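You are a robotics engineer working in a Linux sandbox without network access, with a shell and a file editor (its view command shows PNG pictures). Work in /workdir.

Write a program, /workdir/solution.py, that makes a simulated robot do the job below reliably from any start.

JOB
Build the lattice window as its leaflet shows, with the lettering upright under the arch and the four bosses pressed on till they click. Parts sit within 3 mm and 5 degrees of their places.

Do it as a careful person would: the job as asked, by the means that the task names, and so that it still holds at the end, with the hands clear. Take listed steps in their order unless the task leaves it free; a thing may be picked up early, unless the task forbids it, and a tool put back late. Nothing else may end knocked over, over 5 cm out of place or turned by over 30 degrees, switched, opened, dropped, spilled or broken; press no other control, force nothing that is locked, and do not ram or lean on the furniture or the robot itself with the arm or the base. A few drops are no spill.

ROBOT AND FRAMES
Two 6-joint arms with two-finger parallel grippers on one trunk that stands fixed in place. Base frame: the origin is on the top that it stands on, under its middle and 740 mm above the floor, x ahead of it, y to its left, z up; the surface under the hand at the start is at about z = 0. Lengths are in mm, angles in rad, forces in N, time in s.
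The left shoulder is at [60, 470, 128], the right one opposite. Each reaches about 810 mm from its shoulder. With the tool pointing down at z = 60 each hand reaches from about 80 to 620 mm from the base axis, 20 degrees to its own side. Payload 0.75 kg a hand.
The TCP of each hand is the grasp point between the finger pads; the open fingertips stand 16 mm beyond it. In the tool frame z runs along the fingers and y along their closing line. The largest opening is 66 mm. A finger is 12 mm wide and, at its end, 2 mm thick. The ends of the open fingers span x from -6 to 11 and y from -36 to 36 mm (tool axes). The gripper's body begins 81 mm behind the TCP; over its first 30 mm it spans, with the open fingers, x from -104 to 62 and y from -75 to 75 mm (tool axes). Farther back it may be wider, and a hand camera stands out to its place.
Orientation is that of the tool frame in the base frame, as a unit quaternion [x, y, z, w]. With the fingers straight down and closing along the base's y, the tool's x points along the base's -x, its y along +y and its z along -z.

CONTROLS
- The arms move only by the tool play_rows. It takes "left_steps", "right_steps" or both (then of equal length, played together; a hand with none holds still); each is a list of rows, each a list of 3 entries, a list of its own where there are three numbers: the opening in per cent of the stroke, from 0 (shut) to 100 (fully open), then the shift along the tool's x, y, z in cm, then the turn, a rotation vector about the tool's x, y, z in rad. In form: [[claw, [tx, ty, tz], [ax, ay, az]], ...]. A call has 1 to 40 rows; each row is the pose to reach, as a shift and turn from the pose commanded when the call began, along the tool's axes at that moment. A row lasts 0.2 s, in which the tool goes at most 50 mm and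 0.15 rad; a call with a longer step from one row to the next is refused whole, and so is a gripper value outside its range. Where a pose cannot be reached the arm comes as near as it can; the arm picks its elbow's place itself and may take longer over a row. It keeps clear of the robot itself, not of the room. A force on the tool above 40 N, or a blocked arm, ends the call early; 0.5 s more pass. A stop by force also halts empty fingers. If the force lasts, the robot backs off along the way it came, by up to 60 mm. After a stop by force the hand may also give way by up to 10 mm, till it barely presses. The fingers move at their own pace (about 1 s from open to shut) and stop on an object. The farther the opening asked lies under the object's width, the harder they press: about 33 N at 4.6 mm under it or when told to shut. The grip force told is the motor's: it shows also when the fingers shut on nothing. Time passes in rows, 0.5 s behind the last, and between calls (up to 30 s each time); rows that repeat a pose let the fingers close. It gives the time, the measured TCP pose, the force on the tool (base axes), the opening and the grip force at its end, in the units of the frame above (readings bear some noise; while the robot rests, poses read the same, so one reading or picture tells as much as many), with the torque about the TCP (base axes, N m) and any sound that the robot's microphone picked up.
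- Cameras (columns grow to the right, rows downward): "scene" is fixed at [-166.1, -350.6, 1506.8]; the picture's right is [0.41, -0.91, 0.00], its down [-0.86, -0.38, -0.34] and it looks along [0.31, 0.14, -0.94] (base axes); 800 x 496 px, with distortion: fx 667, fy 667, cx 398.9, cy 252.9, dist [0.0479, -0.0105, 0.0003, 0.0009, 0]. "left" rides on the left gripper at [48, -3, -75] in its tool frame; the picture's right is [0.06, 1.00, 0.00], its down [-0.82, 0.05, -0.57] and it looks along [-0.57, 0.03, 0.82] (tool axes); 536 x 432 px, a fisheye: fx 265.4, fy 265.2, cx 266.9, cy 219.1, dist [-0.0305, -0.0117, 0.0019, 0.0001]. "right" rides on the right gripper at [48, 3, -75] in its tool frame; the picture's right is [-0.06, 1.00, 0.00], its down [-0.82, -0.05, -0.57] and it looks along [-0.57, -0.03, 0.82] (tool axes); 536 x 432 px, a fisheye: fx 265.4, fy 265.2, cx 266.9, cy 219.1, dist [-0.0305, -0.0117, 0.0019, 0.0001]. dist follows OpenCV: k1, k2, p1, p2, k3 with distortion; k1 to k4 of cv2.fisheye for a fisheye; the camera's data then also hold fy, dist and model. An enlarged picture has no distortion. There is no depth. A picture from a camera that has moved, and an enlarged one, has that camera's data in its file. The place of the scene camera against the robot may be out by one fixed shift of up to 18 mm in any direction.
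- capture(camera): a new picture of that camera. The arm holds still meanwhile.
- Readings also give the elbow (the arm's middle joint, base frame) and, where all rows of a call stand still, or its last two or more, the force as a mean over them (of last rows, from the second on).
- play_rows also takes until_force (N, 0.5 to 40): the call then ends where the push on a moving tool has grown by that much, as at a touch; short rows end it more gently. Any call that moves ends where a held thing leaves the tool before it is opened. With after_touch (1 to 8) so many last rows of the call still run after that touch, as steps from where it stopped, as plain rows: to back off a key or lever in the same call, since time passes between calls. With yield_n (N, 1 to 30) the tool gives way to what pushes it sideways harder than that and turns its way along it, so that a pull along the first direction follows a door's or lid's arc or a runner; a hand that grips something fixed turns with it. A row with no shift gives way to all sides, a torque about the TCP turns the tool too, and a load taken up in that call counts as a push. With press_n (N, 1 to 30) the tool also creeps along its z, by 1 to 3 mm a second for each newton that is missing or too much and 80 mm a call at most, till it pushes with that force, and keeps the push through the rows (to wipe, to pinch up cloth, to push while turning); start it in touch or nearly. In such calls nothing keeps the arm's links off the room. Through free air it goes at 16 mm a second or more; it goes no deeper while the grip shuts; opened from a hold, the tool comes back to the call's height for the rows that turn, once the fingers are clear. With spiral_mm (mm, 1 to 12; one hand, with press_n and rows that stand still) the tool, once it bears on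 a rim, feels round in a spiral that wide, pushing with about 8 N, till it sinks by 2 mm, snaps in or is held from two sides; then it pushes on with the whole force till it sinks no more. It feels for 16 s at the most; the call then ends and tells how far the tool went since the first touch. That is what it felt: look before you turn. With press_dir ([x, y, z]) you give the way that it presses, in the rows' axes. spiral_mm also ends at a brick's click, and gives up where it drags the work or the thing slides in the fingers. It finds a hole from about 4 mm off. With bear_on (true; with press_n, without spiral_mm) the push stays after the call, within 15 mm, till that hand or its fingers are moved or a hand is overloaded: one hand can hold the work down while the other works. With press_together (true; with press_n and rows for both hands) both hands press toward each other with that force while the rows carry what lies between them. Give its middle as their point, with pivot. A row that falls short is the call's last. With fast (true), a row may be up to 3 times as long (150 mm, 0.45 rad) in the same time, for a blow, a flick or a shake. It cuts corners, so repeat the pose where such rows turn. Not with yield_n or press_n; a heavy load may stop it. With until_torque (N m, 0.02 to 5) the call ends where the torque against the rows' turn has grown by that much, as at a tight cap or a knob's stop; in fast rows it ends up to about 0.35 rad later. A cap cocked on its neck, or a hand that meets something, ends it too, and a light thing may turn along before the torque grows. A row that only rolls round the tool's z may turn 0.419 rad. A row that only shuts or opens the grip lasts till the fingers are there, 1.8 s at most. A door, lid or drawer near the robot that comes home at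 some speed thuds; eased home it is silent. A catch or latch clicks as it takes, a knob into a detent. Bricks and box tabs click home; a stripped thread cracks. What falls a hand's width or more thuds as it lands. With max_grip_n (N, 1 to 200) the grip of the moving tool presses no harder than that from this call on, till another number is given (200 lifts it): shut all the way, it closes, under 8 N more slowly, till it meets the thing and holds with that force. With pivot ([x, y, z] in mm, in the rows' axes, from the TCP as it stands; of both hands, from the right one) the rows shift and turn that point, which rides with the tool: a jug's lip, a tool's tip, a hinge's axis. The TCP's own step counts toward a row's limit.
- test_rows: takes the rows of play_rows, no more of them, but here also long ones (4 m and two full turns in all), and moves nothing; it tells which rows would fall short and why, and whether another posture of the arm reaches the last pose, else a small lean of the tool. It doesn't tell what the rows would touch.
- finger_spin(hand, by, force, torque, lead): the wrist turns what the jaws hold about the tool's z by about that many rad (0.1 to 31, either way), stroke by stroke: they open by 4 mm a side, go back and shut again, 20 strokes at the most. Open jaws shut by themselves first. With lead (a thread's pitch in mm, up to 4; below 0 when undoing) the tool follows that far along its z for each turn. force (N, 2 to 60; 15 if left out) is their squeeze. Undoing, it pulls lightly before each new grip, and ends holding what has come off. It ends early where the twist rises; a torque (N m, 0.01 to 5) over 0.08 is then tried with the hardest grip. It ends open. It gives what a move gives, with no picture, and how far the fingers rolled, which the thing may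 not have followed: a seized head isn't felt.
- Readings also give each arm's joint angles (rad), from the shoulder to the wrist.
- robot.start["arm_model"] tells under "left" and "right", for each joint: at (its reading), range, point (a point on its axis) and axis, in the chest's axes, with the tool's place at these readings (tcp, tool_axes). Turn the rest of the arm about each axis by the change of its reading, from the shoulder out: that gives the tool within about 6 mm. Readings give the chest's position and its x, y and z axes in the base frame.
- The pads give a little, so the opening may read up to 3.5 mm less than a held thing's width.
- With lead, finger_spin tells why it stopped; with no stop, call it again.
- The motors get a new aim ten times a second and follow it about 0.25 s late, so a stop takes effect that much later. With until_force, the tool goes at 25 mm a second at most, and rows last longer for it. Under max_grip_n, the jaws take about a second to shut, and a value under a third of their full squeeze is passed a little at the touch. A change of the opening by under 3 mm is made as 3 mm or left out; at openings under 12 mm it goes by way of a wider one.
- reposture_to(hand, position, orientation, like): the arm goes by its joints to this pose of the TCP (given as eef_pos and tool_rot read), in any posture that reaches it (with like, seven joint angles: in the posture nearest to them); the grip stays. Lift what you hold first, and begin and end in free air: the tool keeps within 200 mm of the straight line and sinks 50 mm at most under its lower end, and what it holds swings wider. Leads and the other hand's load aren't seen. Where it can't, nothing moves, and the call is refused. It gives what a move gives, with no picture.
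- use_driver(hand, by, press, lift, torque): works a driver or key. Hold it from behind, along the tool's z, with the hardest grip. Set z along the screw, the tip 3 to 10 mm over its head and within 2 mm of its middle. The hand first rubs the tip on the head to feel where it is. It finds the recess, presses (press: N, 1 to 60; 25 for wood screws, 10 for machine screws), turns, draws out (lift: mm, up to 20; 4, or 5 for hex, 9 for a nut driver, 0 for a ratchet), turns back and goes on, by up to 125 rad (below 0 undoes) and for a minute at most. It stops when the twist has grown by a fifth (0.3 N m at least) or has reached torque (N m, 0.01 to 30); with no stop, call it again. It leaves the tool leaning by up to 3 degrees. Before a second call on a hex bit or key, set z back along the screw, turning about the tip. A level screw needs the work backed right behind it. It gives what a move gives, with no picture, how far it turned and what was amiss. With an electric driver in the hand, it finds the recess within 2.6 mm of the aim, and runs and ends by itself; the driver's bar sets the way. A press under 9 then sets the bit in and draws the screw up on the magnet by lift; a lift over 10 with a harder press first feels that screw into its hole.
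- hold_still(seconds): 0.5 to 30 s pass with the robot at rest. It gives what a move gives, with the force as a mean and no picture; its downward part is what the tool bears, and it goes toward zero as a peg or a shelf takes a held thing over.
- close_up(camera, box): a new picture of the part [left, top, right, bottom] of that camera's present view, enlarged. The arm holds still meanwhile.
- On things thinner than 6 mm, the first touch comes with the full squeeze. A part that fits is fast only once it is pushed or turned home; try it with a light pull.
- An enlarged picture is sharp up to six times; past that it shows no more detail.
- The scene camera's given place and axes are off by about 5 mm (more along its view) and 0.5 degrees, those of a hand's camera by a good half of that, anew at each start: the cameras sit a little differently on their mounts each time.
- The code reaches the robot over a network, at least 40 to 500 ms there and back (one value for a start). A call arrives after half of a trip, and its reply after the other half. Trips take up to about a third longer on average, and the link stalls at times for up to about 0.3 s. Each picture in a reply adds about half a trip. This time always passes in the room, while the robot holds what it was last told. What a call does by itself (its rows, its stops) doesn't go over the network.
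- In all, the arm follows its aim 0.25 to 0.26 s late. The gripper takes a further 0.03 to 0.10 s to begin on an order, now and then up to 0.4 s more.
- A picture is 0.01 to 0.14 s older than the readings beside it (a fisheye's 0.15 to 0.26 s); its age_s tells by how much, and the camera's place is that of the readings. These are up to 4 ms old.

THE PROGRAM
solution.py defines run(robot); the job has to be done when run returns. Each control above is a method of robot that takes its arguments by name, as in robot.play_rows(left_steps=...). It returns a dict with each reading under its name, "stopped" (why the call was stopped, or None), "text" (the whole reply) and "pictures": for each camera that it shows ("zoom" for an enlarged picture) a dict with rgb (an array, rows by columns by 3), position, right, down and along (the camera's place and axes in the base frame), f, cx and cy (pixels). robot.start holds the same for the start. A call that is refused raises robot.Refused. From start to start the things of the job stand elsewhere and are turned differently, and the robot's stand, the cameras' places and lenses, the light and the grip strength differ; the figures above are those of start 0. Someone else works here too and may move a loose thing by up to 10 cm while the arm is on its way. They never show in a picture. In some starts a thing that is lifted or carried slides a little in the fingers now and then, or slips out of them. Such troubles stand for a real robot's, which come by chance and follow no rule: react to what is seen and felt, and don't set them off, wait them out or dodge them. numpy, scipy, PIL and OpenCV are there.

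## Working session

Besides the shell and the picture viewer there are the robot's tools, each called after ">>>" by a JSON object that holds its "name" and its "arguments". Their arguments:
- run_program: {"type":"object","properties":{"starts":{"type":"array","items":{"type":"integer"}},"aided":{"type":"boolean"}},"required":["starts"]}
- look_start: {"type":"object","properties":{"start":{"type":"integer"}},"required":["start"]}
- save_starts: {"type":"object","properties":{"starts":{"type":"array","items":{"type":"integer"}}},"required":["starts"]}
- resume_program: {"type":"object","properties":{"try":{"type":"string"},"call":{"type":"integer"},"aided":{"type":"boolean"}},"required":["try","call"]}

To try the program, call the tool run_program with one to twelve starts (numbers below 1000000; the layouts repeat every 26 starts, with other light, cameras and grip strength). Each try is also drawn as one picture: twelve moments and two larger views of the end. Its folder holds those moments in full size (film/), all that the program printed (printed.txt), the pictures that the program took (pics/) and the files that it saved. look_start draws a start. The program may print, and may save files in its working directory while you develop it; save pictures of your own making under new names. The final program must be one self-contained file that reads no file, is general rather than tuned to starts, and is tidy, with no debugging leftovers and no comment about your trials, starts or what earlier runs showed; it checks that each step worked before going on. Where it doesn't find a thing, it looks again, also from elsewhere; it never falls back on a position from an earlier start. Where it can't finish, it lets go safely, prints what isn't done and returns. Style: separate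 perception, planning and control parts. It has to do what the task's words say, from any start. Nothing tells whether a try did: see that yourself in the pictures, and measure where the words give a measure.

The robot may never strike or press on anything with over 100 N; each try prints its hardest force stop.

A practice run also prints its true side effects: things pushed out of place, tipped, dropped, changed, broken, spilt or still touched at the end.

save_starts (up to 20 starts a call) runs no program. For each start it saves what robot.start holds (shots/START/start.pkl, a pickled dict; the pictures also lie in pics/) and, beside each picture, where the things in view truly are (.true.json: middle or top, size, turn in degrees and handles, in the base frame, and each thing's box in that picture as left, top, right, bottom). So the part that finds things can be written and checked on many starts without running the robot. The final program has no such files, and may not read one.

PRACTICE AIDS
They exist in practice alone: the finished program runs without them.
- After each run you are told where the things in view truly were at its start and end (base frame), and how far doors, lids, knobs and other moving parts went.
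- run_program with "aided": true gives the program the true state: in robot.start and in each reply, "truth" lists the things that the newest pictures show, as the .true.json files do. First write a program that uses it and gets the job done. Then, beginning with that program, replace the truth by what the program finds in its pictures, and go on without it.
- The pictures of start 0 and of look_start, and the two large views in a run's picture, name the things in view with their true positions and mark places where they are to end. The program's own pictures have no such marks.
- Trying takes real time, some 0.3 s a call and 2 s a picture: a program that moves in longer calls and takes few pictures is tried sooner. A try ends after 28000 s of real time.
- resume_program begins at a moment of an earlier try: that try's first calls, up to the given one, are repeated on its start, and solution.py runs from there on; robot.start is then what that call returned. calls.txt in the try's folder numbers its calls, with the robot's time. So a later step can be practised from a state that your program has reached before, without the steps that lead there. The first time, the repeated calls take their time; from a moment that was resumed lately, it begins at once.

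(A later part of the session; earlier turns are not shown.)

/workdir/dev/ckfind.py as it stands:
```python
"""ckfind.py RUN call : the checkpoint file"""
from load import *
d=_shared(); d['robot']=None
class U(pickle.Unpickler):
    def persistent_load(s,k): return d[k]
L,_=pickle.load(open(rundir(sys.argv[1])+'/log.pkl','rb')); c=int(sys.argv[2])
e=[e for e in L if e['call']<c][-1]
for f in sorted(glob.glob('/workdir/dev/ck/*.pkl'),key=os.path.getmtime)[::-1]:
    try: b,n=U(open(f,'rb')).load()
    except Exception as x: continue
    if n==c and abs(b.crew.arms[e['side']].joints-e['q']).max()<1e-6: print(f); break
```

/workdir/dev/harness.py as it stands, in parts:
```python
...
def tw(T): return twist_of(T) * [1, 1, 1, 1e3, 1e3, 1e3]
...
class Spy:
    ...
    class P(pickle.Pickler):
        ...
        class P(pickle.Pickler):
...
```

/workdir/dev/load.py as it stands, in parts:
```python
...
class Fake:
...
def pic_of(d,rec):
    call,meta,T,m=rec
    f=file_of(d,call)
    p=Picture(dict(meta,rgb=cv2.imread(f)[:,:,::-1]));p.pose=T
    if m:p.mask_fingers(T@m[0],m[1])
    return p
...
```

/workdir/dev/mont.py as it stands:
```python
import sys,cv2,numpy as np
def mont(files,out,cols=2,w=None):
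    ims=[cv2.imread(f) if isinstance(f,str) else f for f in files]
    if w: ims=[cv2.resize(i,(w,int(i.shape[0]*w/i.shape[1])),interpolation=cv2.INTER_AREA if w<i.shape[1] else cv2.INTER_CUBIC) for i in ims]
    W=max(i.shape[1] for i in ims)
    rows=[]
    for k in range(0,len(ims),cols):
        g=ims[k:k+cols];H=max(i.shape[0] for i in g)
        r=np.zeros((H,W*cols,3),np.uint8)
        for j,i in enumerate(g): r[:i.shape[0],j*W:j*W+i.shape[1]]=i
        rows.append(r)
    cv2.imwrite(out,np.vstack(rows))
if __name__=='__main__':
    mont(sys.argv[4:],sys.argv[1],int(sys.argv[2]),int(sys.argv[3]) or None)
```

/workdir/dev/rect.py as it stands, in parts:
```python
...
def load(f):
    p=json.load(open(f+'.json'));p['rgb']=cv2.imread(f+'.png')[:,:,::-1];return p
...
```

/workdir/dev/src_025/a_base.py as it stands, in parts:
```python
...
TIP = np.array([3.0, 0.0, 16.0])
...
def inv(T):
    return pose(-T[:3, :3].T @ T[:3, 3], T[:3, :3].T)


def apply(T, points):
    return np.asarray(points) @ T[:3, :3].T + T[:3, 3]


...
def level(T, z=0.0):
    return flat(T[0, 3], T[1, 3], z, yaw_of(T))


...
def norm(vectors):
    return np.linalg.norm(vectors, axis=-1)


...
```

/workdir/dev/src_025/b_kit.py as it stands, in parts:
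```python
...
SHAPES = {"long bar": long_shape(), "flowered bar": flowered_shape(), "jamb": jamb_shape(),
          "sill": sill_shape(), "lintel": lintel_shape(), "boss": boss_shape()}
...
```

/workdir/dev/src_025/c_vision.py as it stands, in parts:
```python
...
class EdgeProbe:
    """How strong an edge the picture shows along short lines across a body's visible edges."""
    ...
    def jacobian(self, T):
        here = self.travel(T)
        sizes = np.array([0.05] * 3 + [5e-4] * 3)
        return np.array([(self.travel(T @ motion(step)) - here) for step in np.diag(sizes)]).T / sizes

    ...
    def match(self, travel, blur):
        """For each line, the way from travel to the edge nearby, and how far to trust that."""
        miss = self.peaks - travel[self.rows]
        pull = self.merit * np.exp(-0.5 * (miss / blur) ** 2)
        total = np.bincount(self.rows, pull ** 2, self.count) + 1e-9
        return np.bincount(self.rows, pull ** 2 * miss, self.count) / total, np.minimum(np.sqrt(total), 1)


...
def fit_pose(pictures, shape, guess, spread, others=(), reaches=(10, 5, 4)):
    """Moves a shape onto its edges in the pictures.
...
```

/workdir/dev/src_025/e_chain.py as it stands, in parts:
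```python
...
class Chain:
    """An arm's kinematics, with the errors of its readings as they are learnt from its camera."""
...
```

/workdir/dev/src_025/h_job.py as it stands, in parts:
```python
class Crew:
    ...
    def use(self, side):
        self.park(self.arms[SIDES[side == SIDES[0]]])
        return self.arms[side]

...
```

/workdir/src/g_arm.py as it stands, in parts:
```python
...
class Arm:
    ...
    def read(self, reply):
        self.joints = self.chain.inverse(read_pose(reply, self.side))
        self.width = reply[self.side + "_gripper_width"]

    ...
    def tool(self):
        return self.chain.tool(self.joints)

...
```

```bash
cd /workdir/dev && sed -i 's/^from load import \*/from load import *\nimport load; _shared=load._shared/' ckfind.py && python3 ckfind.py 025_start41 746; python3 ckfind.py 025_start38 156; cat > ins.py <<'EOF'
"""ins.py RUNS : first-try rate of insertions by bend, lean, kind"""
from load import *
import re
R=[]
for d in sorted(sum((glob.glob(f'/workdir/runs/{r}*') for r in sys.argv[1:]),[])):
    try: L,_=pickle.load(open(d+'/log.pkl','rb'))
    except Exception: continue
    E={e['call']:e for e in L};cur=None
    for l in open(d+'/notes.txt'):
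        w=l.split()
        if not w or not w[0].isdigit(): continue
        v=re.findall(r'\[([^\]]*)\]',l)
        if ' MOVE ' in l:
            cur=None
            if 'seat None' not in l: cur=dict(kind=w[2],lean=float(w[-1]),x=abs(float(w[-2])),h=[],p=[],run=d[-11:],call=w[0]);R.append(cur)
        elif cur and w[1]=='hover': cur['h'].append(np.array(v[0].split(),float)); cur.setdefault('bend',E[int(w[0])]['q'][2]); cur.setdefault('q',E[int(w[0])]['q'])
        elif cur and w[1]=='peck': cur['p'].append(np.array(v[0].split(),float))
R=[r for r in R if r['p']]
lim=Chain(Fake(0).start,'left').limits[2,0]
for r in R: r['bend']-=lim
def table(key,name):
    for k in sorted({key(r) for r in R}):
        S=[r for r in R if key(r)==k]
        print(name,k,len(S),'retry %d'%sum(len(r['p'])>1 for r in S),'3+ %d'%sum(len(r['p'])>2 for r in S),'peck off %.2f'%np.mean([norm(r['p'][0][:2]) for r in S]),'drift %.2f'%np.mean([norm((r['p'][0]-r['h'][0])[:2]) for r in S]),'yaw %.1f'%np.mean([abs(r['p'][0][5]) for r in S]))
table(lambda r:min(round(r['bend']*5)/5,1.6),'bend');table(lambda r:r['lean'],'lean');table(lambda r:r['kind'],'kind');table(lambda r:r['x'],'x')
EOF
python3 ins.py 019 021 025
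```

```text
/workdir/dev/ck/405_195_83_309_-463_225.pkl
/workdir/dev/ck/285_-92_86_321_-476_227.pkl
bend 0.4 2 retry 1 3+ 0 peck off 1.21 drift 0.98 yaw 5.8
bend 0.6 20 retry 13 3+ 3 peck off 0.64 drift 0.83 yaw 2.0
bend 0.8 55 retry 29 3+ 15 peck off 0.78 drift 0.84 yaw 2.5
bend 1.0 64 retry 17 3+ 9 peck off 0.70 drift 0.85 yaw 2.4
bend 1.2 27 retry 8 3+ 3 peck off 0.66 drift 0.77 yaw 2.3
bend 1.4 49 retry 12 3+ 4 peck off 0.68 drift 0.74 yaw 2.5
bend 1.6 42 retry 5 3+ 0 peck off 0.51 drift 0.53 yaw 2.4
lean 0.0 201 retry 54 3+ 19 peck off 0.68 drift 0.76 yaw 2.5
lean 0.15 26 retry 16 3+ 7 peck off 0.66 drift 0.81 yaw 2.3
lean 0.28 25 retry 12 3+ 6 peck off 0.71 drift 0.76 yaw 2.4
lean 0.4 7 retry 3 3+ 2 peck off 0.60 drift 0.76 yaw 2.5
kind boss 66 retry 12 3+ 4 peck off 0.49 drift 0.65 yaw 2.8
kind flowered 64 retry 22 3+ 6 peck off 0.70 drift 0.72 yaw 2.1
kind jamb 32 retry 4 3+ 1 peck off 0.66 drift 0.82 yaw 2.0
kind lintel 16 retry 3 3+ 0 peck off 0.75 drift 1.06 yaw 2.5
kind long 65 retry 41 3+ 22 peck off 0.82 drift 0.84 yaw 2.6
kind sill 16 retry 3 3+ 1 peck off 0.73 drift 0.70 yaw 2.5
x 0.0 187 retry 57 3+ 25 peck off 0.67 drift 0.78 yaw 2.6
x 19.0 62 retry 21 3+ 6 peck off 0.71 drift 0.73 yaw 2.1
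x 25.0 1 retry 0 3+ 0 peck off 1.14 drift 0.86 yaw 5.7
x 38.0 7 retry 6 3+ 3 peck off 0.65 drift 0.60 yaw 1.8
x 55.0 2 retry 1 3+ 0 peck off 0.47 drift 0.48 yaw 1.4
```

```bash
cd /workdir/dev && cat > ins2.py <<'EOF'
import sys
kind=sys.argv.pop(1)
exec(open('/workdir/dev/ins.py').read().split('table(lambda')[0])
import matplotlib; matplotlib.use('Agg'); import matplotlib.pyplot as plt
EOF
python3 -c "import matplotlib" 2>&1; cat > ins2.py <<'EOF'
import sys
kind=sys.argv.pop(1)
exec(open('/workdir/dev/ins.py').read().split('table(lambda')[0])
for r in R:
    if r['kind']==kind and len(r['p'])>1: print(r['run'][-2:],r['call'],'b%.1f l%.2f sp%.1f'%(r['bend'],r['lean'],r['q'][5]),' | '.join('%.1f %.1f %.1f %d %d'%(p[0],p[1],p[2],p[4],p[5]) for p in r['p'][:4]))
EOF
python3 ins2.py long 019 025
```

```text
Traceback (most recent call last):
  File "<string>", line 1, in <module>
    import matplotlib
ModuleNotFoundError: No module named 'matplotlib'
27 73 b1.0 l0.00 sp-0.4 -0.2 -1.6 15.3 9 7 | 0.8 -0.4 13.1 -4 2
27 119 b0.9 l0.00 sp-0.5 -1.2 -1.2 11.8 10 6 | -0.6 -0.4 9.9 0 1
27 160 b0.9 l0.15 sp-0.6 -0.0 -0.4 14.0 8 0 | 0.6 0.1 12.5 0 -1
28 143 b1.4 l0.00 sp-0.5 -0.8 0.2 11.3 7 3 | -0.2 -0.2 10.2 0 0
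28 183 b1.3 l0.00 sp-0.6 -0.6 -0.3 11.1 1 -1 | -0.1 0.1 10.6 -4 5
28 242 b1.3 l0.00 sp-0.6 -0.9 0.6 12.2 8 -5 | -0.3 0.2 12.3 3 1 | 0.7 0.4 11.2 -1 1
28 308 b1.3 l0.00 sp-0.6 -0.4 0.2 12.1 6 -3 | 0.3 0.3 10.1 0 1
28 359 b1.3 l0.00 sp-0.6 -0.8 -0.3 13.9 2 -2 | -0.6 -0.0 12.9 -1 -1 | 0.4 0.4 11.0 1 2
28 421 b1.3 l0.00 sp-0.6 -1.0 0.6 12.1 4 -6 | 0.2 0.0 10.4 0 6
28 455 b1.0 l0.00 sp-0.6 -0.0 0.5 12.4 1 -4 | -0.4 0.4 11.7 -2 -2 | 0.4 1.0 11.7 0 1
28 525 b1.2 l0.00 sp-0.6 -0.6 0.4 13.3 1 -1 | -0.9 -0.1 13.9 6 -1 | 0.2 0.2 10.9 2 0
28 587 b1.2 l0.00 sp-0.6 -1.0 -0.3 14.2 4 -2 | -0.1 -0.2 10.5 -1 -2
29 111 b0.7 l0.28 sp-0.5 -0.9 -0.5 10.3 5 -1 | 1.2 0.1 10.3 1 -1
29 205 b0.5 l0.28 sp-0.5 0.7 0.9 16.8 -3 0 | 0.8 0.7 8.6 -7 -1
30 109 b1.0 l0.00 sp-0.4 -0.2 -0.9 14.6 1 2 | -0.1 -0.4 14.2 0 2 | 1.0 -0.6 8.5 -5 2
30 182 b0.7 l0.00 sp-0.5 -0.9 -0.6 16.6 4 0 | -0.5 0.1 11.1 0 3
34 140 b0.7 l0.28 sp-0.5 -0.5 -1.0 14.4 4 -1 | -1.0 -0.7 13.9 9 -3 | -0.4 -0.8 9.8 0 0
34 194 b0.6 l0.15 sp-0.5 0.6 0.2 8.5 0 0 | -1.5 1.7 11.2 7 -10 | 0.2 -0.1 11.3 1 -3
35 73 b0.8 l0.00 sp-0.5 -0.1 -0.4 13.7 3 3 | -1.3 -0.6 15.5 11 0 | 0.8 0.4 10.3 0 1
35 119 b0.9 l0.15 sp-0.5 0.7 0.7 12.6 0 1 | 1.1 0.5 11.9 -3 4 | 1.2 0.5 12.3 -2 2 | 0.2 -0.3 13.0 -1 0
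35 183 b1.0 l0.00 sp-0.4 -0.6 -0.9 14.8 6 3 | -0.9 -1.1 14.5 9 5 | 0.6 0.3 12.2 1 1
36 109 b0.8 l0.00 sp-0.5 -0.1 -0.0 10.5 3 -2 | 1.1 0.0 10.1 1 2
36 203 b0.9 l0.15 sp-0.6 -0.6 -1.0 16.1 8 0 | -0.9 -0.3 11.7 -3 -2 | 1.4 0.9 9.7 -7 -2
37 102 b1.5 l0.00 sp-0.6 -0.5 0.4 10.7 4 -2 | -0.9 -0.2 10.3 -2 -5 | -0.1 0.4 14.0 -2 -3 | -0.2 -0.1 9.5 0 -1
38 106 b0.7 l0.28 sp-0.4 -0.4 -0.4 15.9 1 0 | -0.6 -0.8 14.4 7 0 | 1.0 0.1 10.5 0 -5
38 156 b0.6 l0.15 sp-0.5 0.1 -0.6 15.0 0 1 | -0.5 -0.4 13.8 6 -1 | -0.5 -0.5 14.6 6 0 | -0.2 -0.5 10.7 1 -2
39 130 b0.9 l0.15 sp-0.7 -1.1 -0.3 13.7 8 -6 | -0.3 -0.5 12.6 4 3 | 0.9 0.2 10.1 -4 0
40 106 b0.9 l0.00 sp-0.6 -2.2 2.0 14.3 9 -11 | -0.5 -0.2 14.3 1 3 | -0.6 0.2 15.0 3 3 | -0.9 -0.6 12.0 1 0
40 192 b1.0 l0.00 sp2.5 0.9 0.1 14.0 -1 1 | 0.4 -0.6 9.4 0 -1
41 73 b1.4 l0.00 sp-0.6 -0.6 -0.2 11.9 1 -2 | 0.1 0.3 9.1 -1 0
41 146 b1.3 l0.00 sp-0.7 -0.8 0.8 13.5 0 -5 | 0.1 -0.2 11.0 -1 -1
42 152 b0.9 l0.15 sp-0.6 -1.0 -1.4 17.0 6 0 | -1.2 -0.8 13.8 10 2 | 0.5 0.3 11.3 0 -1
43 110 b1.0 l0.00 sp-0.4 -0.1 -0.6 14.8 2 4 | -0.4 -0.2 12.0 3 0
43 153 b0.7 l0.00 sp-0.5 0.1 -0.9 15.3 0 4 | 0.0 -0.5 12.2 2 0 | 1.5 0.2 10.7 0 0
44 73 b1.5 l0.00 sp-0.5 -0.6 -1.0 14.0 1 0 | 1.1 -0.5 13.6 -8 -3 | 0.2 -0.0 10.6 0 -1
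44 153 b1.2 l0.00 sp-0.7 -0.6 -1.1 15.5 7 -2 | -0.3 -0.4 8.7 1 0
```

```bash
cd /workdir/dev && cat > ins3.py <<'EOF'
"""each peck in the hand's heading axes: success by hover offset"""
from load import *
import re
R=[]
for d in sorted(sum((glob.glob(f'/workdir/runs/{r}*') for r in sys.argv[1:]),[])):
    try: L,F=pickle.load(open(d+'/log.pkl','rb'))
    except Exception: continue
    E={e['call']:e for e in L};kind=None;FF={}
    for f in F: FF.setdefault(f['pics'][0][0],f)
    for l in open(d+'/notes.txt'):
        w=l.split()
        if not w or not w[0].isdigit(): continue
        v=re.findall(r'\[([^\]]*)\]',l);c=int(w[0])
        if ' MOVE ' in l: kind=w[2];n=0;drift=np.zeros(6);side=l.split(' seat')[0].split()[-2]
        elif w[1]=='at' : g=np.array(v[0].split(),float)
        elif w[1]=='held': held=FF[c]['pose'];drift=drift+np.array(v[0].split(),float)
        elif w[1]=='hover':
            s=-np.sign(E[c]['tool'][:3,0]@held[:3,0]);S=np.array([s,s,1,s,s,1])
            R.append(dict(kind=kind,side=side,n=n,h=np.array(v[0].split(),float)*S,d=None,p=None,drift=drift*S,g=g));n+=1
        elif w[1]=='peck': R[-1]['p']=np.array(v[0].split(),float)*S
        elif w[1]=='down': R[-1]['d']=np.array(v[0].split(),float)*S
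for kind in ('long','flowered','jamb','sill','lintel'):
    S=[r for r in R if r['kind']==kind and r['p'] is not None]
    ok=np.array([r['d'] is not None and r['d'][2]<2 for r in S]);H=np.array([r['h'] for r in S]);P=np.array([r['p'] for r in S])
    print(kind,len(S),ok.sum(),'z drift-grip',np.mean([r['drift'][2]-r['g'][2] for r in S if r['n']==0]).round(2),np.std([r['drift'][2]-r['g'][2] for r in S if r['n']==0]).round(2))
    for a,n in ((0,'x'),(1,'y')): print('  hover',n,[('%.1f: %d/%d'%(b,ok[m].sum(),m.sum())) for b in np.arange(-.8,.9,.4) for m in [abs(H[:,a]-b)<=.2] if m.any()])
    D=np.array([r['d'] for r,o in zip(S,ok) if o])
    print('  ok peck x',np.percentile(P[ok,0],[3,15,50,85,97]),'y',np.percentile(P[ok,1],[3,15,50,85,97]),'drift',(P-H)[ok].mean(0))
    print('  down x',np.percentile(D[:,0],[3,15,50,85,97]),'y',np.percentile(D[:,1],[3,15,50,85,97]),'fail drift',(P-H)[~ok].mean(0))
EOF
python3 ins3.py 019 021 025
```

```text
long 139 64 z drift-grip 1.21 0.78
  hover x ['-0.8: 5/5', '-0.4: 25/44', '0.0: 24/61', '0.4: 12/31', '0.8: 1/4']
  hover y ['-0.8: 4/6', '-0.4: 21/40', '0.0: 36/73', '0.4: 7/23', '0.8: 2/5']
  ok peck x [-1.22 -0.86 -0.3   0.25  0.63] y [-0.72 -0.4  -0.1   0.45  0.9 ] drift [-0.16  0.04 -8.37  0.14  0.68 -0.09]
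  down x [-0.9  -0.6   0.15  0.5   1.01] y [-0.71 -0.36  0.2   0.6   0.8 ] fail drift [ 0.49  0.29 -5.56  1.66 -3.7  -0.6 ]
flowered 93 64 z drift-grip 0.93 1.56
  hover x ['-0.8: 0/3', '-0.4: 21/33', '0.0: 23/34', '0.4: 19/23', '0.8: 3/4']
  hover y ['-0.8: 3/4', '-0.4: 18/25', '0.0: 32/48', '0.4: 17/22']
  ok peck x [-0.6  -0.4   0.05  0.61  1.1 ] y [-0.7 -0.4  0.   0.4  0.8] drift [ 0.1   0.05 -8.42  1.01 -0.38 -0.1 ]
  down x [-0.6  -0.36  0.2   0.9   1.3 ] y [-0.62 -0.3   0.3   0.7   1.01] fail drift [ 0.15  0.16 -5.41  2.13 -1.47  0.3 ]
jamb 37 32 z drift-grip 0.51 2.13
  hover x ['-0.4: 12/13', '0.0: 17/19', '0.4: 4/5', '0.8: 1/1']
  hover y ['-0.8: 1/3', '-0.4: 6/7', '0.0: 15/16', '0.4: 9/9', '0.8: 2/2']
  ok peck x [-0.64 -0.17  0.25  0.73  1.14] y [-0.41 -0.24  0.1   0.43  1.01] drift [ 0.31  0.05 -8.26  0.09 -1.22 -0.66]
  down x [-0.41 -0.2   0.55  1.    1.23] y [-0.82 -0.27  0.1   0.53  1.03] fail drift [ 0.44  0.78 -2.36  3.46 -0.44 -0.9 ]
sill 20 16 z drift-grip 1.07 0.38
  hover x ['-0.4: 5/8', '0.0: 7/8', '0.4: 3/3', '0.8: 1/1']
  hover y ['-0.8: 0/1', '-0.4: 2/3', '0.0: 10/12', '0.4: 2/2', '0.8: 2/2']
  ok peck x [-1.06 -0.85 -0.4   0.4   1.11] y [-0.96 -0.28 -0.05  0.47  0.85] drift [-0.3  -0.19 -9.93 -0.65  0.77  0.35]
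  down x [-0.66 -0.53  0.35  0.95  1.56] y [-0.72 -0.2   0.45  0.7   1.05] fail drift [ 0.88 -0.2  -3.45  0.5  -3.95 -3.45]
lintel 19 16 z drift-grip 0.88 0.76
  hover x ['-0.8: 1/2', '-0.4: 7/8', '0.0: 7/7', '0.4: 2/2']
  hover y ['-0.4: 5/5', '0.0: 7/10', '0.4: 4/4']
  ok peck x [-0.76 -0.55 -0.05  0.5   0.72] y [-1.11 -0.9  -0.35  0.25  0.56] drift [ 0.21 -0.18 -8.64 -1.61 -1.93  0.21]
  down x [-0.41 -0.2   0.25  0.88  1.25] y [-0.8  -0.57  0.    0.6   0.75] fail drift [ 1.3   0.37 -1.9  -0.37 -5.23  0.43]
```

```bash
cd /workdir/dev && sed -n 150,200p ../src/b_kit.py && cat > hd.py <<'EOF'
"""residuals per edge of held bars when z is fixed by the grasp"""
from load import *
kind=sys.argv[1];s=SHAPES[kind];acc={};Z=[]
for d in sorted(glob.glob('/workdir/runs/019_*')+glob.glob('/workdir/runs/025_*')):
    L,F=pickle.load(open(d+'/log.pkl','rb'));on=False;g=None
    for l in open(d+'/notes.txt'):
        w=l.split()
        if not w or not w[0].isdigit(): continue
        c=int(w[0])
        if ' MOVE ' in l: on=('MOVE '+kind) in l; g=None
        elif on and w[1]=='width':
            e=[e for e in L if e['call']==c][0]; pf=[f for f in F if f['pics'][0][0]<c and f['shape'] and f['shape'][0][0]==kind][-1]
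            g=inv(e['tool'])@level(pf['pose']) if abs(pf['pose'][2,3])<3 else None
        elif g is not None and w[1]=='held':
            f=[f for f in F if f['pics'][0][0]==c][0];r=f['pics'][0];p=pic_of(d,r);tool=r[2]@r[3][0]
            free=fit_pose([p],s,f['pose'],[3,1,3,.01,.03,.01],(),(5,4,4))
            at=apply(inv(g),TIP)*(1,0,0)
            dz=apply(inv(tool@g)@free.pose,at)-at;Z.append((*dz,tw(inv(tool@g)@free.pose)[4],free.score));g=None
            pr=EdgeProbe(p,s,free.pose,(),4);m,t=pr.match(np.zeros(pr.count),1.2);J=pr.jacobian(free.pose)
            for P,tan,mm,tt,j in zip(pr.points,s.tangents[pr.index],m,t,J):
                a=abs(tan).argmax()
                if tt>.5 and abs(tan).max()>.999:
                    key=(('x','y','z')[a],)+tuple(np.delete(P,a).round(1).tolist()); b=1 if a==0 else 0
                    acc.setdefault(key,[]).append(mm/j[b] if abs(j[b])>1.5 else np.nan)
Z=np.array(Z);print(len(Z),np.median(Z,0),Z.std(0))
for k,v in sorted(acc.items()):
    if len(v)>60 and np.isfinite(v).sum()>30: print(k,len(v),'%.2f'%np.nanmedian(v))
EOF
python3 hd.py "long bar"; python3 hd.py "flowered bar" | head -1;  python3 hd.py "jamb" | head -1
```

```text
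def spans(half, centres, gap=NOTCH):
    """What is left of [-half, half] when gaps are cut at the centres."""
    ends = [-half] + [c + s * gap / 2 for c in centres for s in (-1, 1)] + [half]
    return list(zip(ends[::2], ends[1::2]))


def rectangle(x, y):
    return [(x, y), (-x, y), (-x, -y), (x, -y)]


def frame_shape():
    boxes, rails = [], []
    for s in (-1, 1):
        side, end = sorted((s * 89, s * 117)), sorted((s * 70, s * 98))
        rails += [(*side, -98, 98, 0, FRAME_TOP), (-117, 117, *end, 0, FRAME_TOP)]
        boxes += [(*sorted((s * 101.9, s * 117)), -98, 98, 0, FRAME_TOP), (*side, -98, 98, 0, PANE_TOP),
                  (-117, 117, *sorted((s * 82.9, s * 98)), 0, FRAME_TOP), (-117, 117, *end, 0, PANE_TOP)]
        boxes += [(*side, *span, 0, FRAME_TOP) for span in spans(98, ROWS)]
        boxes += [(*span, *end, 0, FRAME_TOP) for span in spans(117, COLUMNS)]
    shape = Shape(boxes, WALNUT).with_box_edges()
    shape.keep_samples(shape.points[:, 2] > 15)
    shape.add_box((-89, 89, -70, 70, 0, PANE_TOP), BLUE)
    shape.add_patch(rectangle(89, 70), PANE_TOP, (-30, 5, 60))
    for x, y in PINS:
        shape.posts.append((x, y, 2.9, FRAME_TOP, PIN_TOP - 4))
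        shape.add_box((x - 2, x + 2, y - 2, y + 2, 0, PIN_TOP), BRASS)
    shape.hull = np.vstack([np.reshape(rails, (4, 3, 2)), shape.boxes[-5:]])
    return shape


def long_shape():
    teeth = [(*span, -5.85, 5.85, 0, HEIGHT) for span in spans(101, COLUMNS)]
    return Shape([(-101, 101, -5.85, 5.85, 0, LAP)] + teeth, PINE).with_box_edges()


def flowered_shape():
    teeth = [(*span, -5.85, 5.85, 0, HEIGHT) for span in spans(82, ROWS)]
    shape = Shape([(-82, 82, -5.85, 5.85, HEIGHT - LAP, HEIGHT)] + teeth, PINE).with_box_edges()
    for x in ROWS:
        shape.add_ring((x, 0, HEIGHT), 1.25, 6, np.subtract(GOLD, RED))
        for turn in np.pi / 4 + np.arange(4) * np.pi / 2:
            shape.add_ring((x + 2.85 * np.cos(turn), 2.85 * np.sin(turn), HEIGHT), 1.7, 3,
                           np.subtract(RED, PINE), (turn - 1.5, turn + 1.5))
    return shape


def paint_band(shape, start, end, diamonds):
    """The gold lines and diamonds on top of a red part."""
    step = np.subtract(GOLD, RED)
    for y in (-8.55, 8.55):
        shape.add_line((start, y - 0.7, HEIGHT), (end, y - 0.7, HEIGHT), step)
60 [-0.1  -0.54  0.06  4.74  0.64] [9.72 1.31 0.53 8.72 0.17]
('x', -5.8, 7.8) 734 -0.00
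('x', -5.8, 16.0) 2233 0.03
('x', 5.8, 0.0) 182 -0.04
('x', 5.8, 7.8) 630 -0.01
('x', 5.8, 16.0) 1993 -0.03
('y', -25.8, 16.0) 257 -0.10
('y', -12.2, 16.0) 189 -0.03
('y', 12.2, 16.0) 203 -0.01
('y', 25.8, 16.0) 211 0.05
('y', 50.2, 16.0) 151 -0.00
('y', 63.8, 16.0) 234 0.01
('z', 63.8, -5.8) 126 0.19
69 [0.03 0.36 0.28 2.61 0.71] [ 38.   134.82   1.56  35.82   0.14]
40 [-0.03 -0.16  0.25  0.96  0.85] [0.22 1.23 1.67 6.73 0.01]
```

```bash
cd /workdir/dev && cat > ins4.py <<'EOF'
from load import *
import re
A={}
for d in sorted(sum((glob.glob(f'/workdir/runs/{r}*') for r in sys.argv[1:]),[])):
    L,F=pickle.load(open(d+'/log.pkl','rb'))
    kind=None;FF={}
    for f in F: FF.setdefault(f['pics'][0][0],f)
    for l in open(d+'/notes.txt'):
        w=l.split()
        if not w or not w[0].isdigit(): continue
        v=re.findall(r'\[([^\]]*)\]',l);c=int(w[0])
        if ' MOVE ' in l: kind=w[2] if 'seat None' not in l else None;n=0
        if not kind: continue
        if w[1]=='at': A.setdefault((kind,'grip'),[]).append(np.array(v[0].split(),float))
        elif w[1]=='held':
            r=FF[c]['pics'][0];s=-np.sign((r[2]@r[3][0])[:3,0]@FF[c]['pose'][:3,0]);S=np.array([s,s,1,s,s,1])
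            if n<3: A.setdefault((kind,'held%d'%n),[]).append(np.array(v[0].split(),float)*S)
            n+=1
        elif w[1] in('down','SEATED'):
            x=np.array(v[0].split(),float)*S
            if x[2]<2: A.setdefault((kind,w[1]),[]).append(x)
np.set_printoptions(precision=1)
for k,v in sorted(A.items()):
    if k[0] in('long','flowered','jamb'): print(k,len(v),np.median(v,0),np.subtract(*np.percentile(v,[84,16],axis=0))/2)
EOF
python3 ins4.py 019 025
```

```text
('flowered', 'SEATED') 56 [ 0.2  0.1  0.3 -0.1  1.9 -1.1] [0.6 0.5 0.3 0.2 5.  1.9]
('flowered', 'down') 56 [ 0.2  0.3  0.4  1.8 -0.9 -0.6] [0.7 0.5 0.3 3.6 2.9 2.2]
('flowered', 'grip') 57 [-0.1  0.4  0.  -0.4  0.3  1. ] [0.8 0.9 1.  3.2 2.  4.8]
('flowered', 'held0') 56 [ 0.1  0.3  1.1 -0.1 -0.7  0.3] [0.7 0.1 0.9 1.5 7.1 4.6]
('flowered', 'held1') 56 [-0.2 -0.1  0.1  0.1  5.3 -0.8] [0.3 0.1 0.3 0.5 8.3 1.3]
('flowered', 'held2') 56 [ 0.1  0.1  0.1 -0.6 -2.8  0.4] [0.2 0.1 0.2 1.2 5.4 1.3]
('jamb', 'SEATED') 28 [ 0.7 -0.1  0.3  0.6  2.8 -2. ] [0.5 0.5 0.3 2.1 2.7 2.1]
('jamb', 'down') 28 [ 0.6  0.1  0.3  0.2 -2.2 -0.2] [0.6 0.4 0.4 3.5 2.3 2.6]
('jamb', 'grip') 29 [-0.3  0.7  0.1 -1.8 -0.2 -1.7] [0.6 0.7 0.6 3.9 2.4 5.7]
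('jamb', 'held0') 28 [ 0.   0.3  0.9  3.8 -6.1 -0.6] [ 0.5  0.2  0.8 11.5  4.7  3.4]
('jamb', 'held1') 28 [-0.1 -0.1  0.   2.5  1.8 -0.8] [0.1 0.1 0.1 7.3 1.7 0.3]
('jamb', 'held2') 28 [ 0.1  0.1  0.1 -0.4 -1.1  0.7] [0.1 0.1 0.1 2.4 1.5 0.3]
('long', 'SEATED') 38 [-0.1  0.2  0.2 -0.9  3.7 -0.9] [0.6 0.4 0.5 1.  5.8 1.7]
('long', 'down') 52 [ 0.1  0.2  0.4  1.1 -1.1  0.6] [0.5 0.4 0.2 2.5 2.8 2.8]
('long', 'grip') 53 [-0.5  0.2  0.2 -0.7 -0.8  0.5] [0.5 1.  0.7 3.3 2.9 6.8]
('long', 'held0') 53 [-0.2  0.3  0.4  3.2 -5.3  0.4] [0.6 0.1 0.8 4.2 5.4 3.3]
('long', 'held1') 53 [-0.3 -0.2  0.4 -2.   7.8 -1. ] [0.2 0.1 0.3 2.6 4.6 1.4]
('long', 'held2') 53 [-0.1  0.1  0.4 -1.2  3.1  0.1] [0.2 0.1 0.4 2.7 4.4 1.2]
```

```bash
cd /workdir
cat dev/ed.py; sed -n 255,397p src/d_scene.py
```

```text
def sub(f,a,b,n=1):
    import glob
    p=glob.glob('/workdir/src/'+f+'*')[0];t=open(p).read();assert t.count(a)>=1,(f,a);assert n!=1 or t.count(a)==1,(f,a,t.count(a));open(p,'w').write(t.replace(a,b))
def block(f,a,z,b):
    """replaces from a up to (not including) z"""
    import glob
    p=glob.glob('/workdir/src/'+f+'*')[0];t=open(p).read();assert t.count(a)==1,(f,a,t.count(a));i=t.index(a);j=t.index(z,i+1) if z else len(t);open(p,'w').write(t[:i]+b+t[j:])


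def settle(T):
    """A part that is seen close to the table lies flat on it."""
    return level(T) if T[2, 3] < 4 else T


def shows_plain_ring(picture, boss):
    """Whether there is an even face round the hole of a boss with this pose, unlike the glints on its top."""
    ring = np.array([[(radius * np.cos(a), radius * np.sin(a), 0) for a in np.arange(25) / 4] for radius in (6, 9)])
    return np.log(picture.sample(picture.pixels(apply(boss, ring)), picture.rgb)[..., 1] + 10).std() < 0.18


def lettering_sense(picture, sill):
    """Above zero if the lettering on a sill with this pose reads along its x, below zero if against it."""
    def strip(ink):
        x, y, width, height = cv2.boundingRect((ink > 0.45 * ink.max()).astype(np.uint8))
        ink = cv2.resize(ink[y:y + height + 1, x:x + width + 1], (200, 24), interpolation=cv2.INTER_AREA)
        return cv2.GaussianBlur(np.pad(ink, ((3, 3), (10, 10))), (0, 0), 1.5)

    def likeness(ink):
        return np.mean([cv2.matchTemplate(ink[:, x - 7:x + 32], model[1:-1, x:x + 25], cv2.TM_CCOEFF_NORMED).max()
                        for x in range(10, 190, 12)])

    page = cv2.putText(np.zeros((120, 700), np.uint8), LETTERING, (20, 80), cv2.FONT_HERSHEY_TRIPLEX, 2, 255, 3)
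    model = strip(page.astype(np.float32))
    x, y = np.meshgrid(np.arange(2 - LABEL[0], LABEL[0] - 2, 0.2), np.arange(LABEL[1] - 2, 2 - LABEL[1], -0.2))
    grey = picture.sample(picture.pixels(apply(sill, np.dstack([x, y, np.full_like(x, HEIGHT)]))), picture.rgb[..., 1])
    seen = strip(1 - grey / (1 + ndimage.grey_closing(grey, 25)))
    return likeness(seen) - likeness(seen[::-1, ::-1].copy())


@dataclass(eq=False)
class Part:
    """A loose part, by how many quarter turns it is tipped over, and the share of its edges that showed."""
    kind: str
    pose: np.ndarray
    quarters: int = 0
    score: float = 0.0

    LEAST_SCORE, FAIR_SCORE = 0.45, 0.52

    @property
    def shape(self):
        return POSTURES[self.kind][self.quarters]

    @property
    def perched(self):
        return self.pose[2, 3] > 0.5

    def turned_back(self):
        """The same part in the same place, but taken as tipped by one quarter turn less."""
        other = replace(self, quarters=self.quarters - 1)
        return replace(other, pose=self.pose @ self.shape.place @ inv(other.shape.place))

    def footprint(self):
        return apply(self.pose, underside_points(self.shape))

    def is_at(self, other):
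        """Whether the two are one and the same, but for a shift along it."""
        offset = inv(other.pose) @ self.pose
        if "boss" in (self.kind, other.kind):
            return norm(offset[:3, 3]) < 13
        return abs(offset[0, 0]) > 0.98 and (abs(offset[:3, 3]) < (80, 8, 11)).all()

    def shifts(self, by):
        """Shifts along it that are worth a try. The notches of a bar look much the same one pitch further on."""
        return (0, -by, by) + ((ROWS[0], ROWS[-1]) if "bar" in self.kind and by > 10 else ())

    def spread(self, slack, turn):
        """How far its pose may be off, if its place on the table and its heading are known this well."""
        if self.perched:
            return [slack, slack, 2.5, 0.05, 0.02, turn]
        return [slack, slack, np.clip(slack / 3, 1.2, 2), 0.004, 0.004, turn]


class Bench:
    """What is known of the things on the table."""

    TRUNK, TRUNK_FOOT = Shape([(-30, 30, -30, 30, 0, 1000)], DARK), Shape([(-48, 48, -48, 48, 0, 40)], DARK)
    ARM_BASE = Shape([(-55, 55, -55, 55, 0, 160)], DARK)
    ARM_FOOT = Shape([(-100, 100, -50, 50, 0, 15), (-50, 50, -100, 100, 0, 15), (-75, 75, -75, 75, 0, 15)], DARK)
    BRACKETS = Shape([(x - 16, x + 16, y - 16, y + 16, 0, 8) for x, y in rectangle(114, 95)], PINE)

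    def __init__(self, shoulders):
        self.shoulders = shoulders
        self.trunk_offset = -np.mean(shoulders, axis=0)
        self.frame = self.outline = self.leaflet = None
        self.assembly = Assembly(FRAME)
        self.loose = []
        self.empty = {kind: list(range(len(seats))) for kind, seats in SEATS.items()}

    def robot_bodies(self, trunk, arm):
        middle = np.mean(self.shoulders, axis=0) + self.trunk_offset
        return [(trunk, flat(*middle[:2]))] + [(arm, flat(x, y)) for x, y, _ in self.shoulders]

    def tall(self):
        """What stands in the way of a hand that travels over the parts."""
        return self.robot_bodies(self.TRUNK, self.ARM_BASE) + ([self.leaflet] if self.leaflet else [])

    def work(self):
        return self.assembly.bodies(self.frame)

    def surroundings(self):
        return self.tall() + self.robot_bodies(self.TRUNK_FOOT, self.ARM_FOOT) + [(self.BRACKETS, self.frame)]

    def fixtures(self):
        return self.surroundings() + self.work()

    def bodies(self, but=None):
        return self.fixtures() + [(part.shape, part.pose) for part in self.loose if part is not but]

    def stock(self, kind):
        return [part for part in self.loose if part.kind == kind]

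    def lacks(self, kinds):
        """Whether fewer parts of one of these kinds are known than there are seats to fill."""
        return any(len(self.stock(kind)) < len(self.empty[kind]) for kind in kinds)

    def take_stock(self, pictures, after_mishap):
        """Seeks the parts that are lacking, and gives those found. After a mishap they may lie on the window."""
        if self.leaflet is None:
            mosaic = Mosaic(pictures, self.fixtures())
            self.outline = mosaic.table_outline(self.frame[:3, 3], self.outline)
            self.leaflet = mosaic.leaflet(self.outline)
        low = [body for body in self.bodies() if body[0].high[2] <= PIN_TOP]
        ground = [[], self.work(), low] if after_mishap else None
        before = len(self.loose)
        for colour, kinds in KINDS_BY_COLOUR.items():
            if not self.lacks(kinds):
                continue
            seated = [Part(kind, T) for shape, T in self.work() for kind in kinds if shape is SHAPES[kind]]
            known = seated + [part for part in self.loose if part.kind in kinds or not after_mishap]
            window = [(part.shape, part.pose) for part in seated] if after_mishap else self.work()
            patches = Mosaic(pictures, self.surroundings() + window).patches(colour, self.outline)
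            survey, wanted = Survey(pictures, self.fixtures(), known, ground), [k for k in kinds if self.empty[k]]
            found = [part for patch in patches for part in survey.parts(patch, colour, wanted)]
            for part in sorted(found, key=score_of, reverse=True):
                if self.lacks([part.kind]):
                    self.loose.append(part)
        return self.loose[before:]
```

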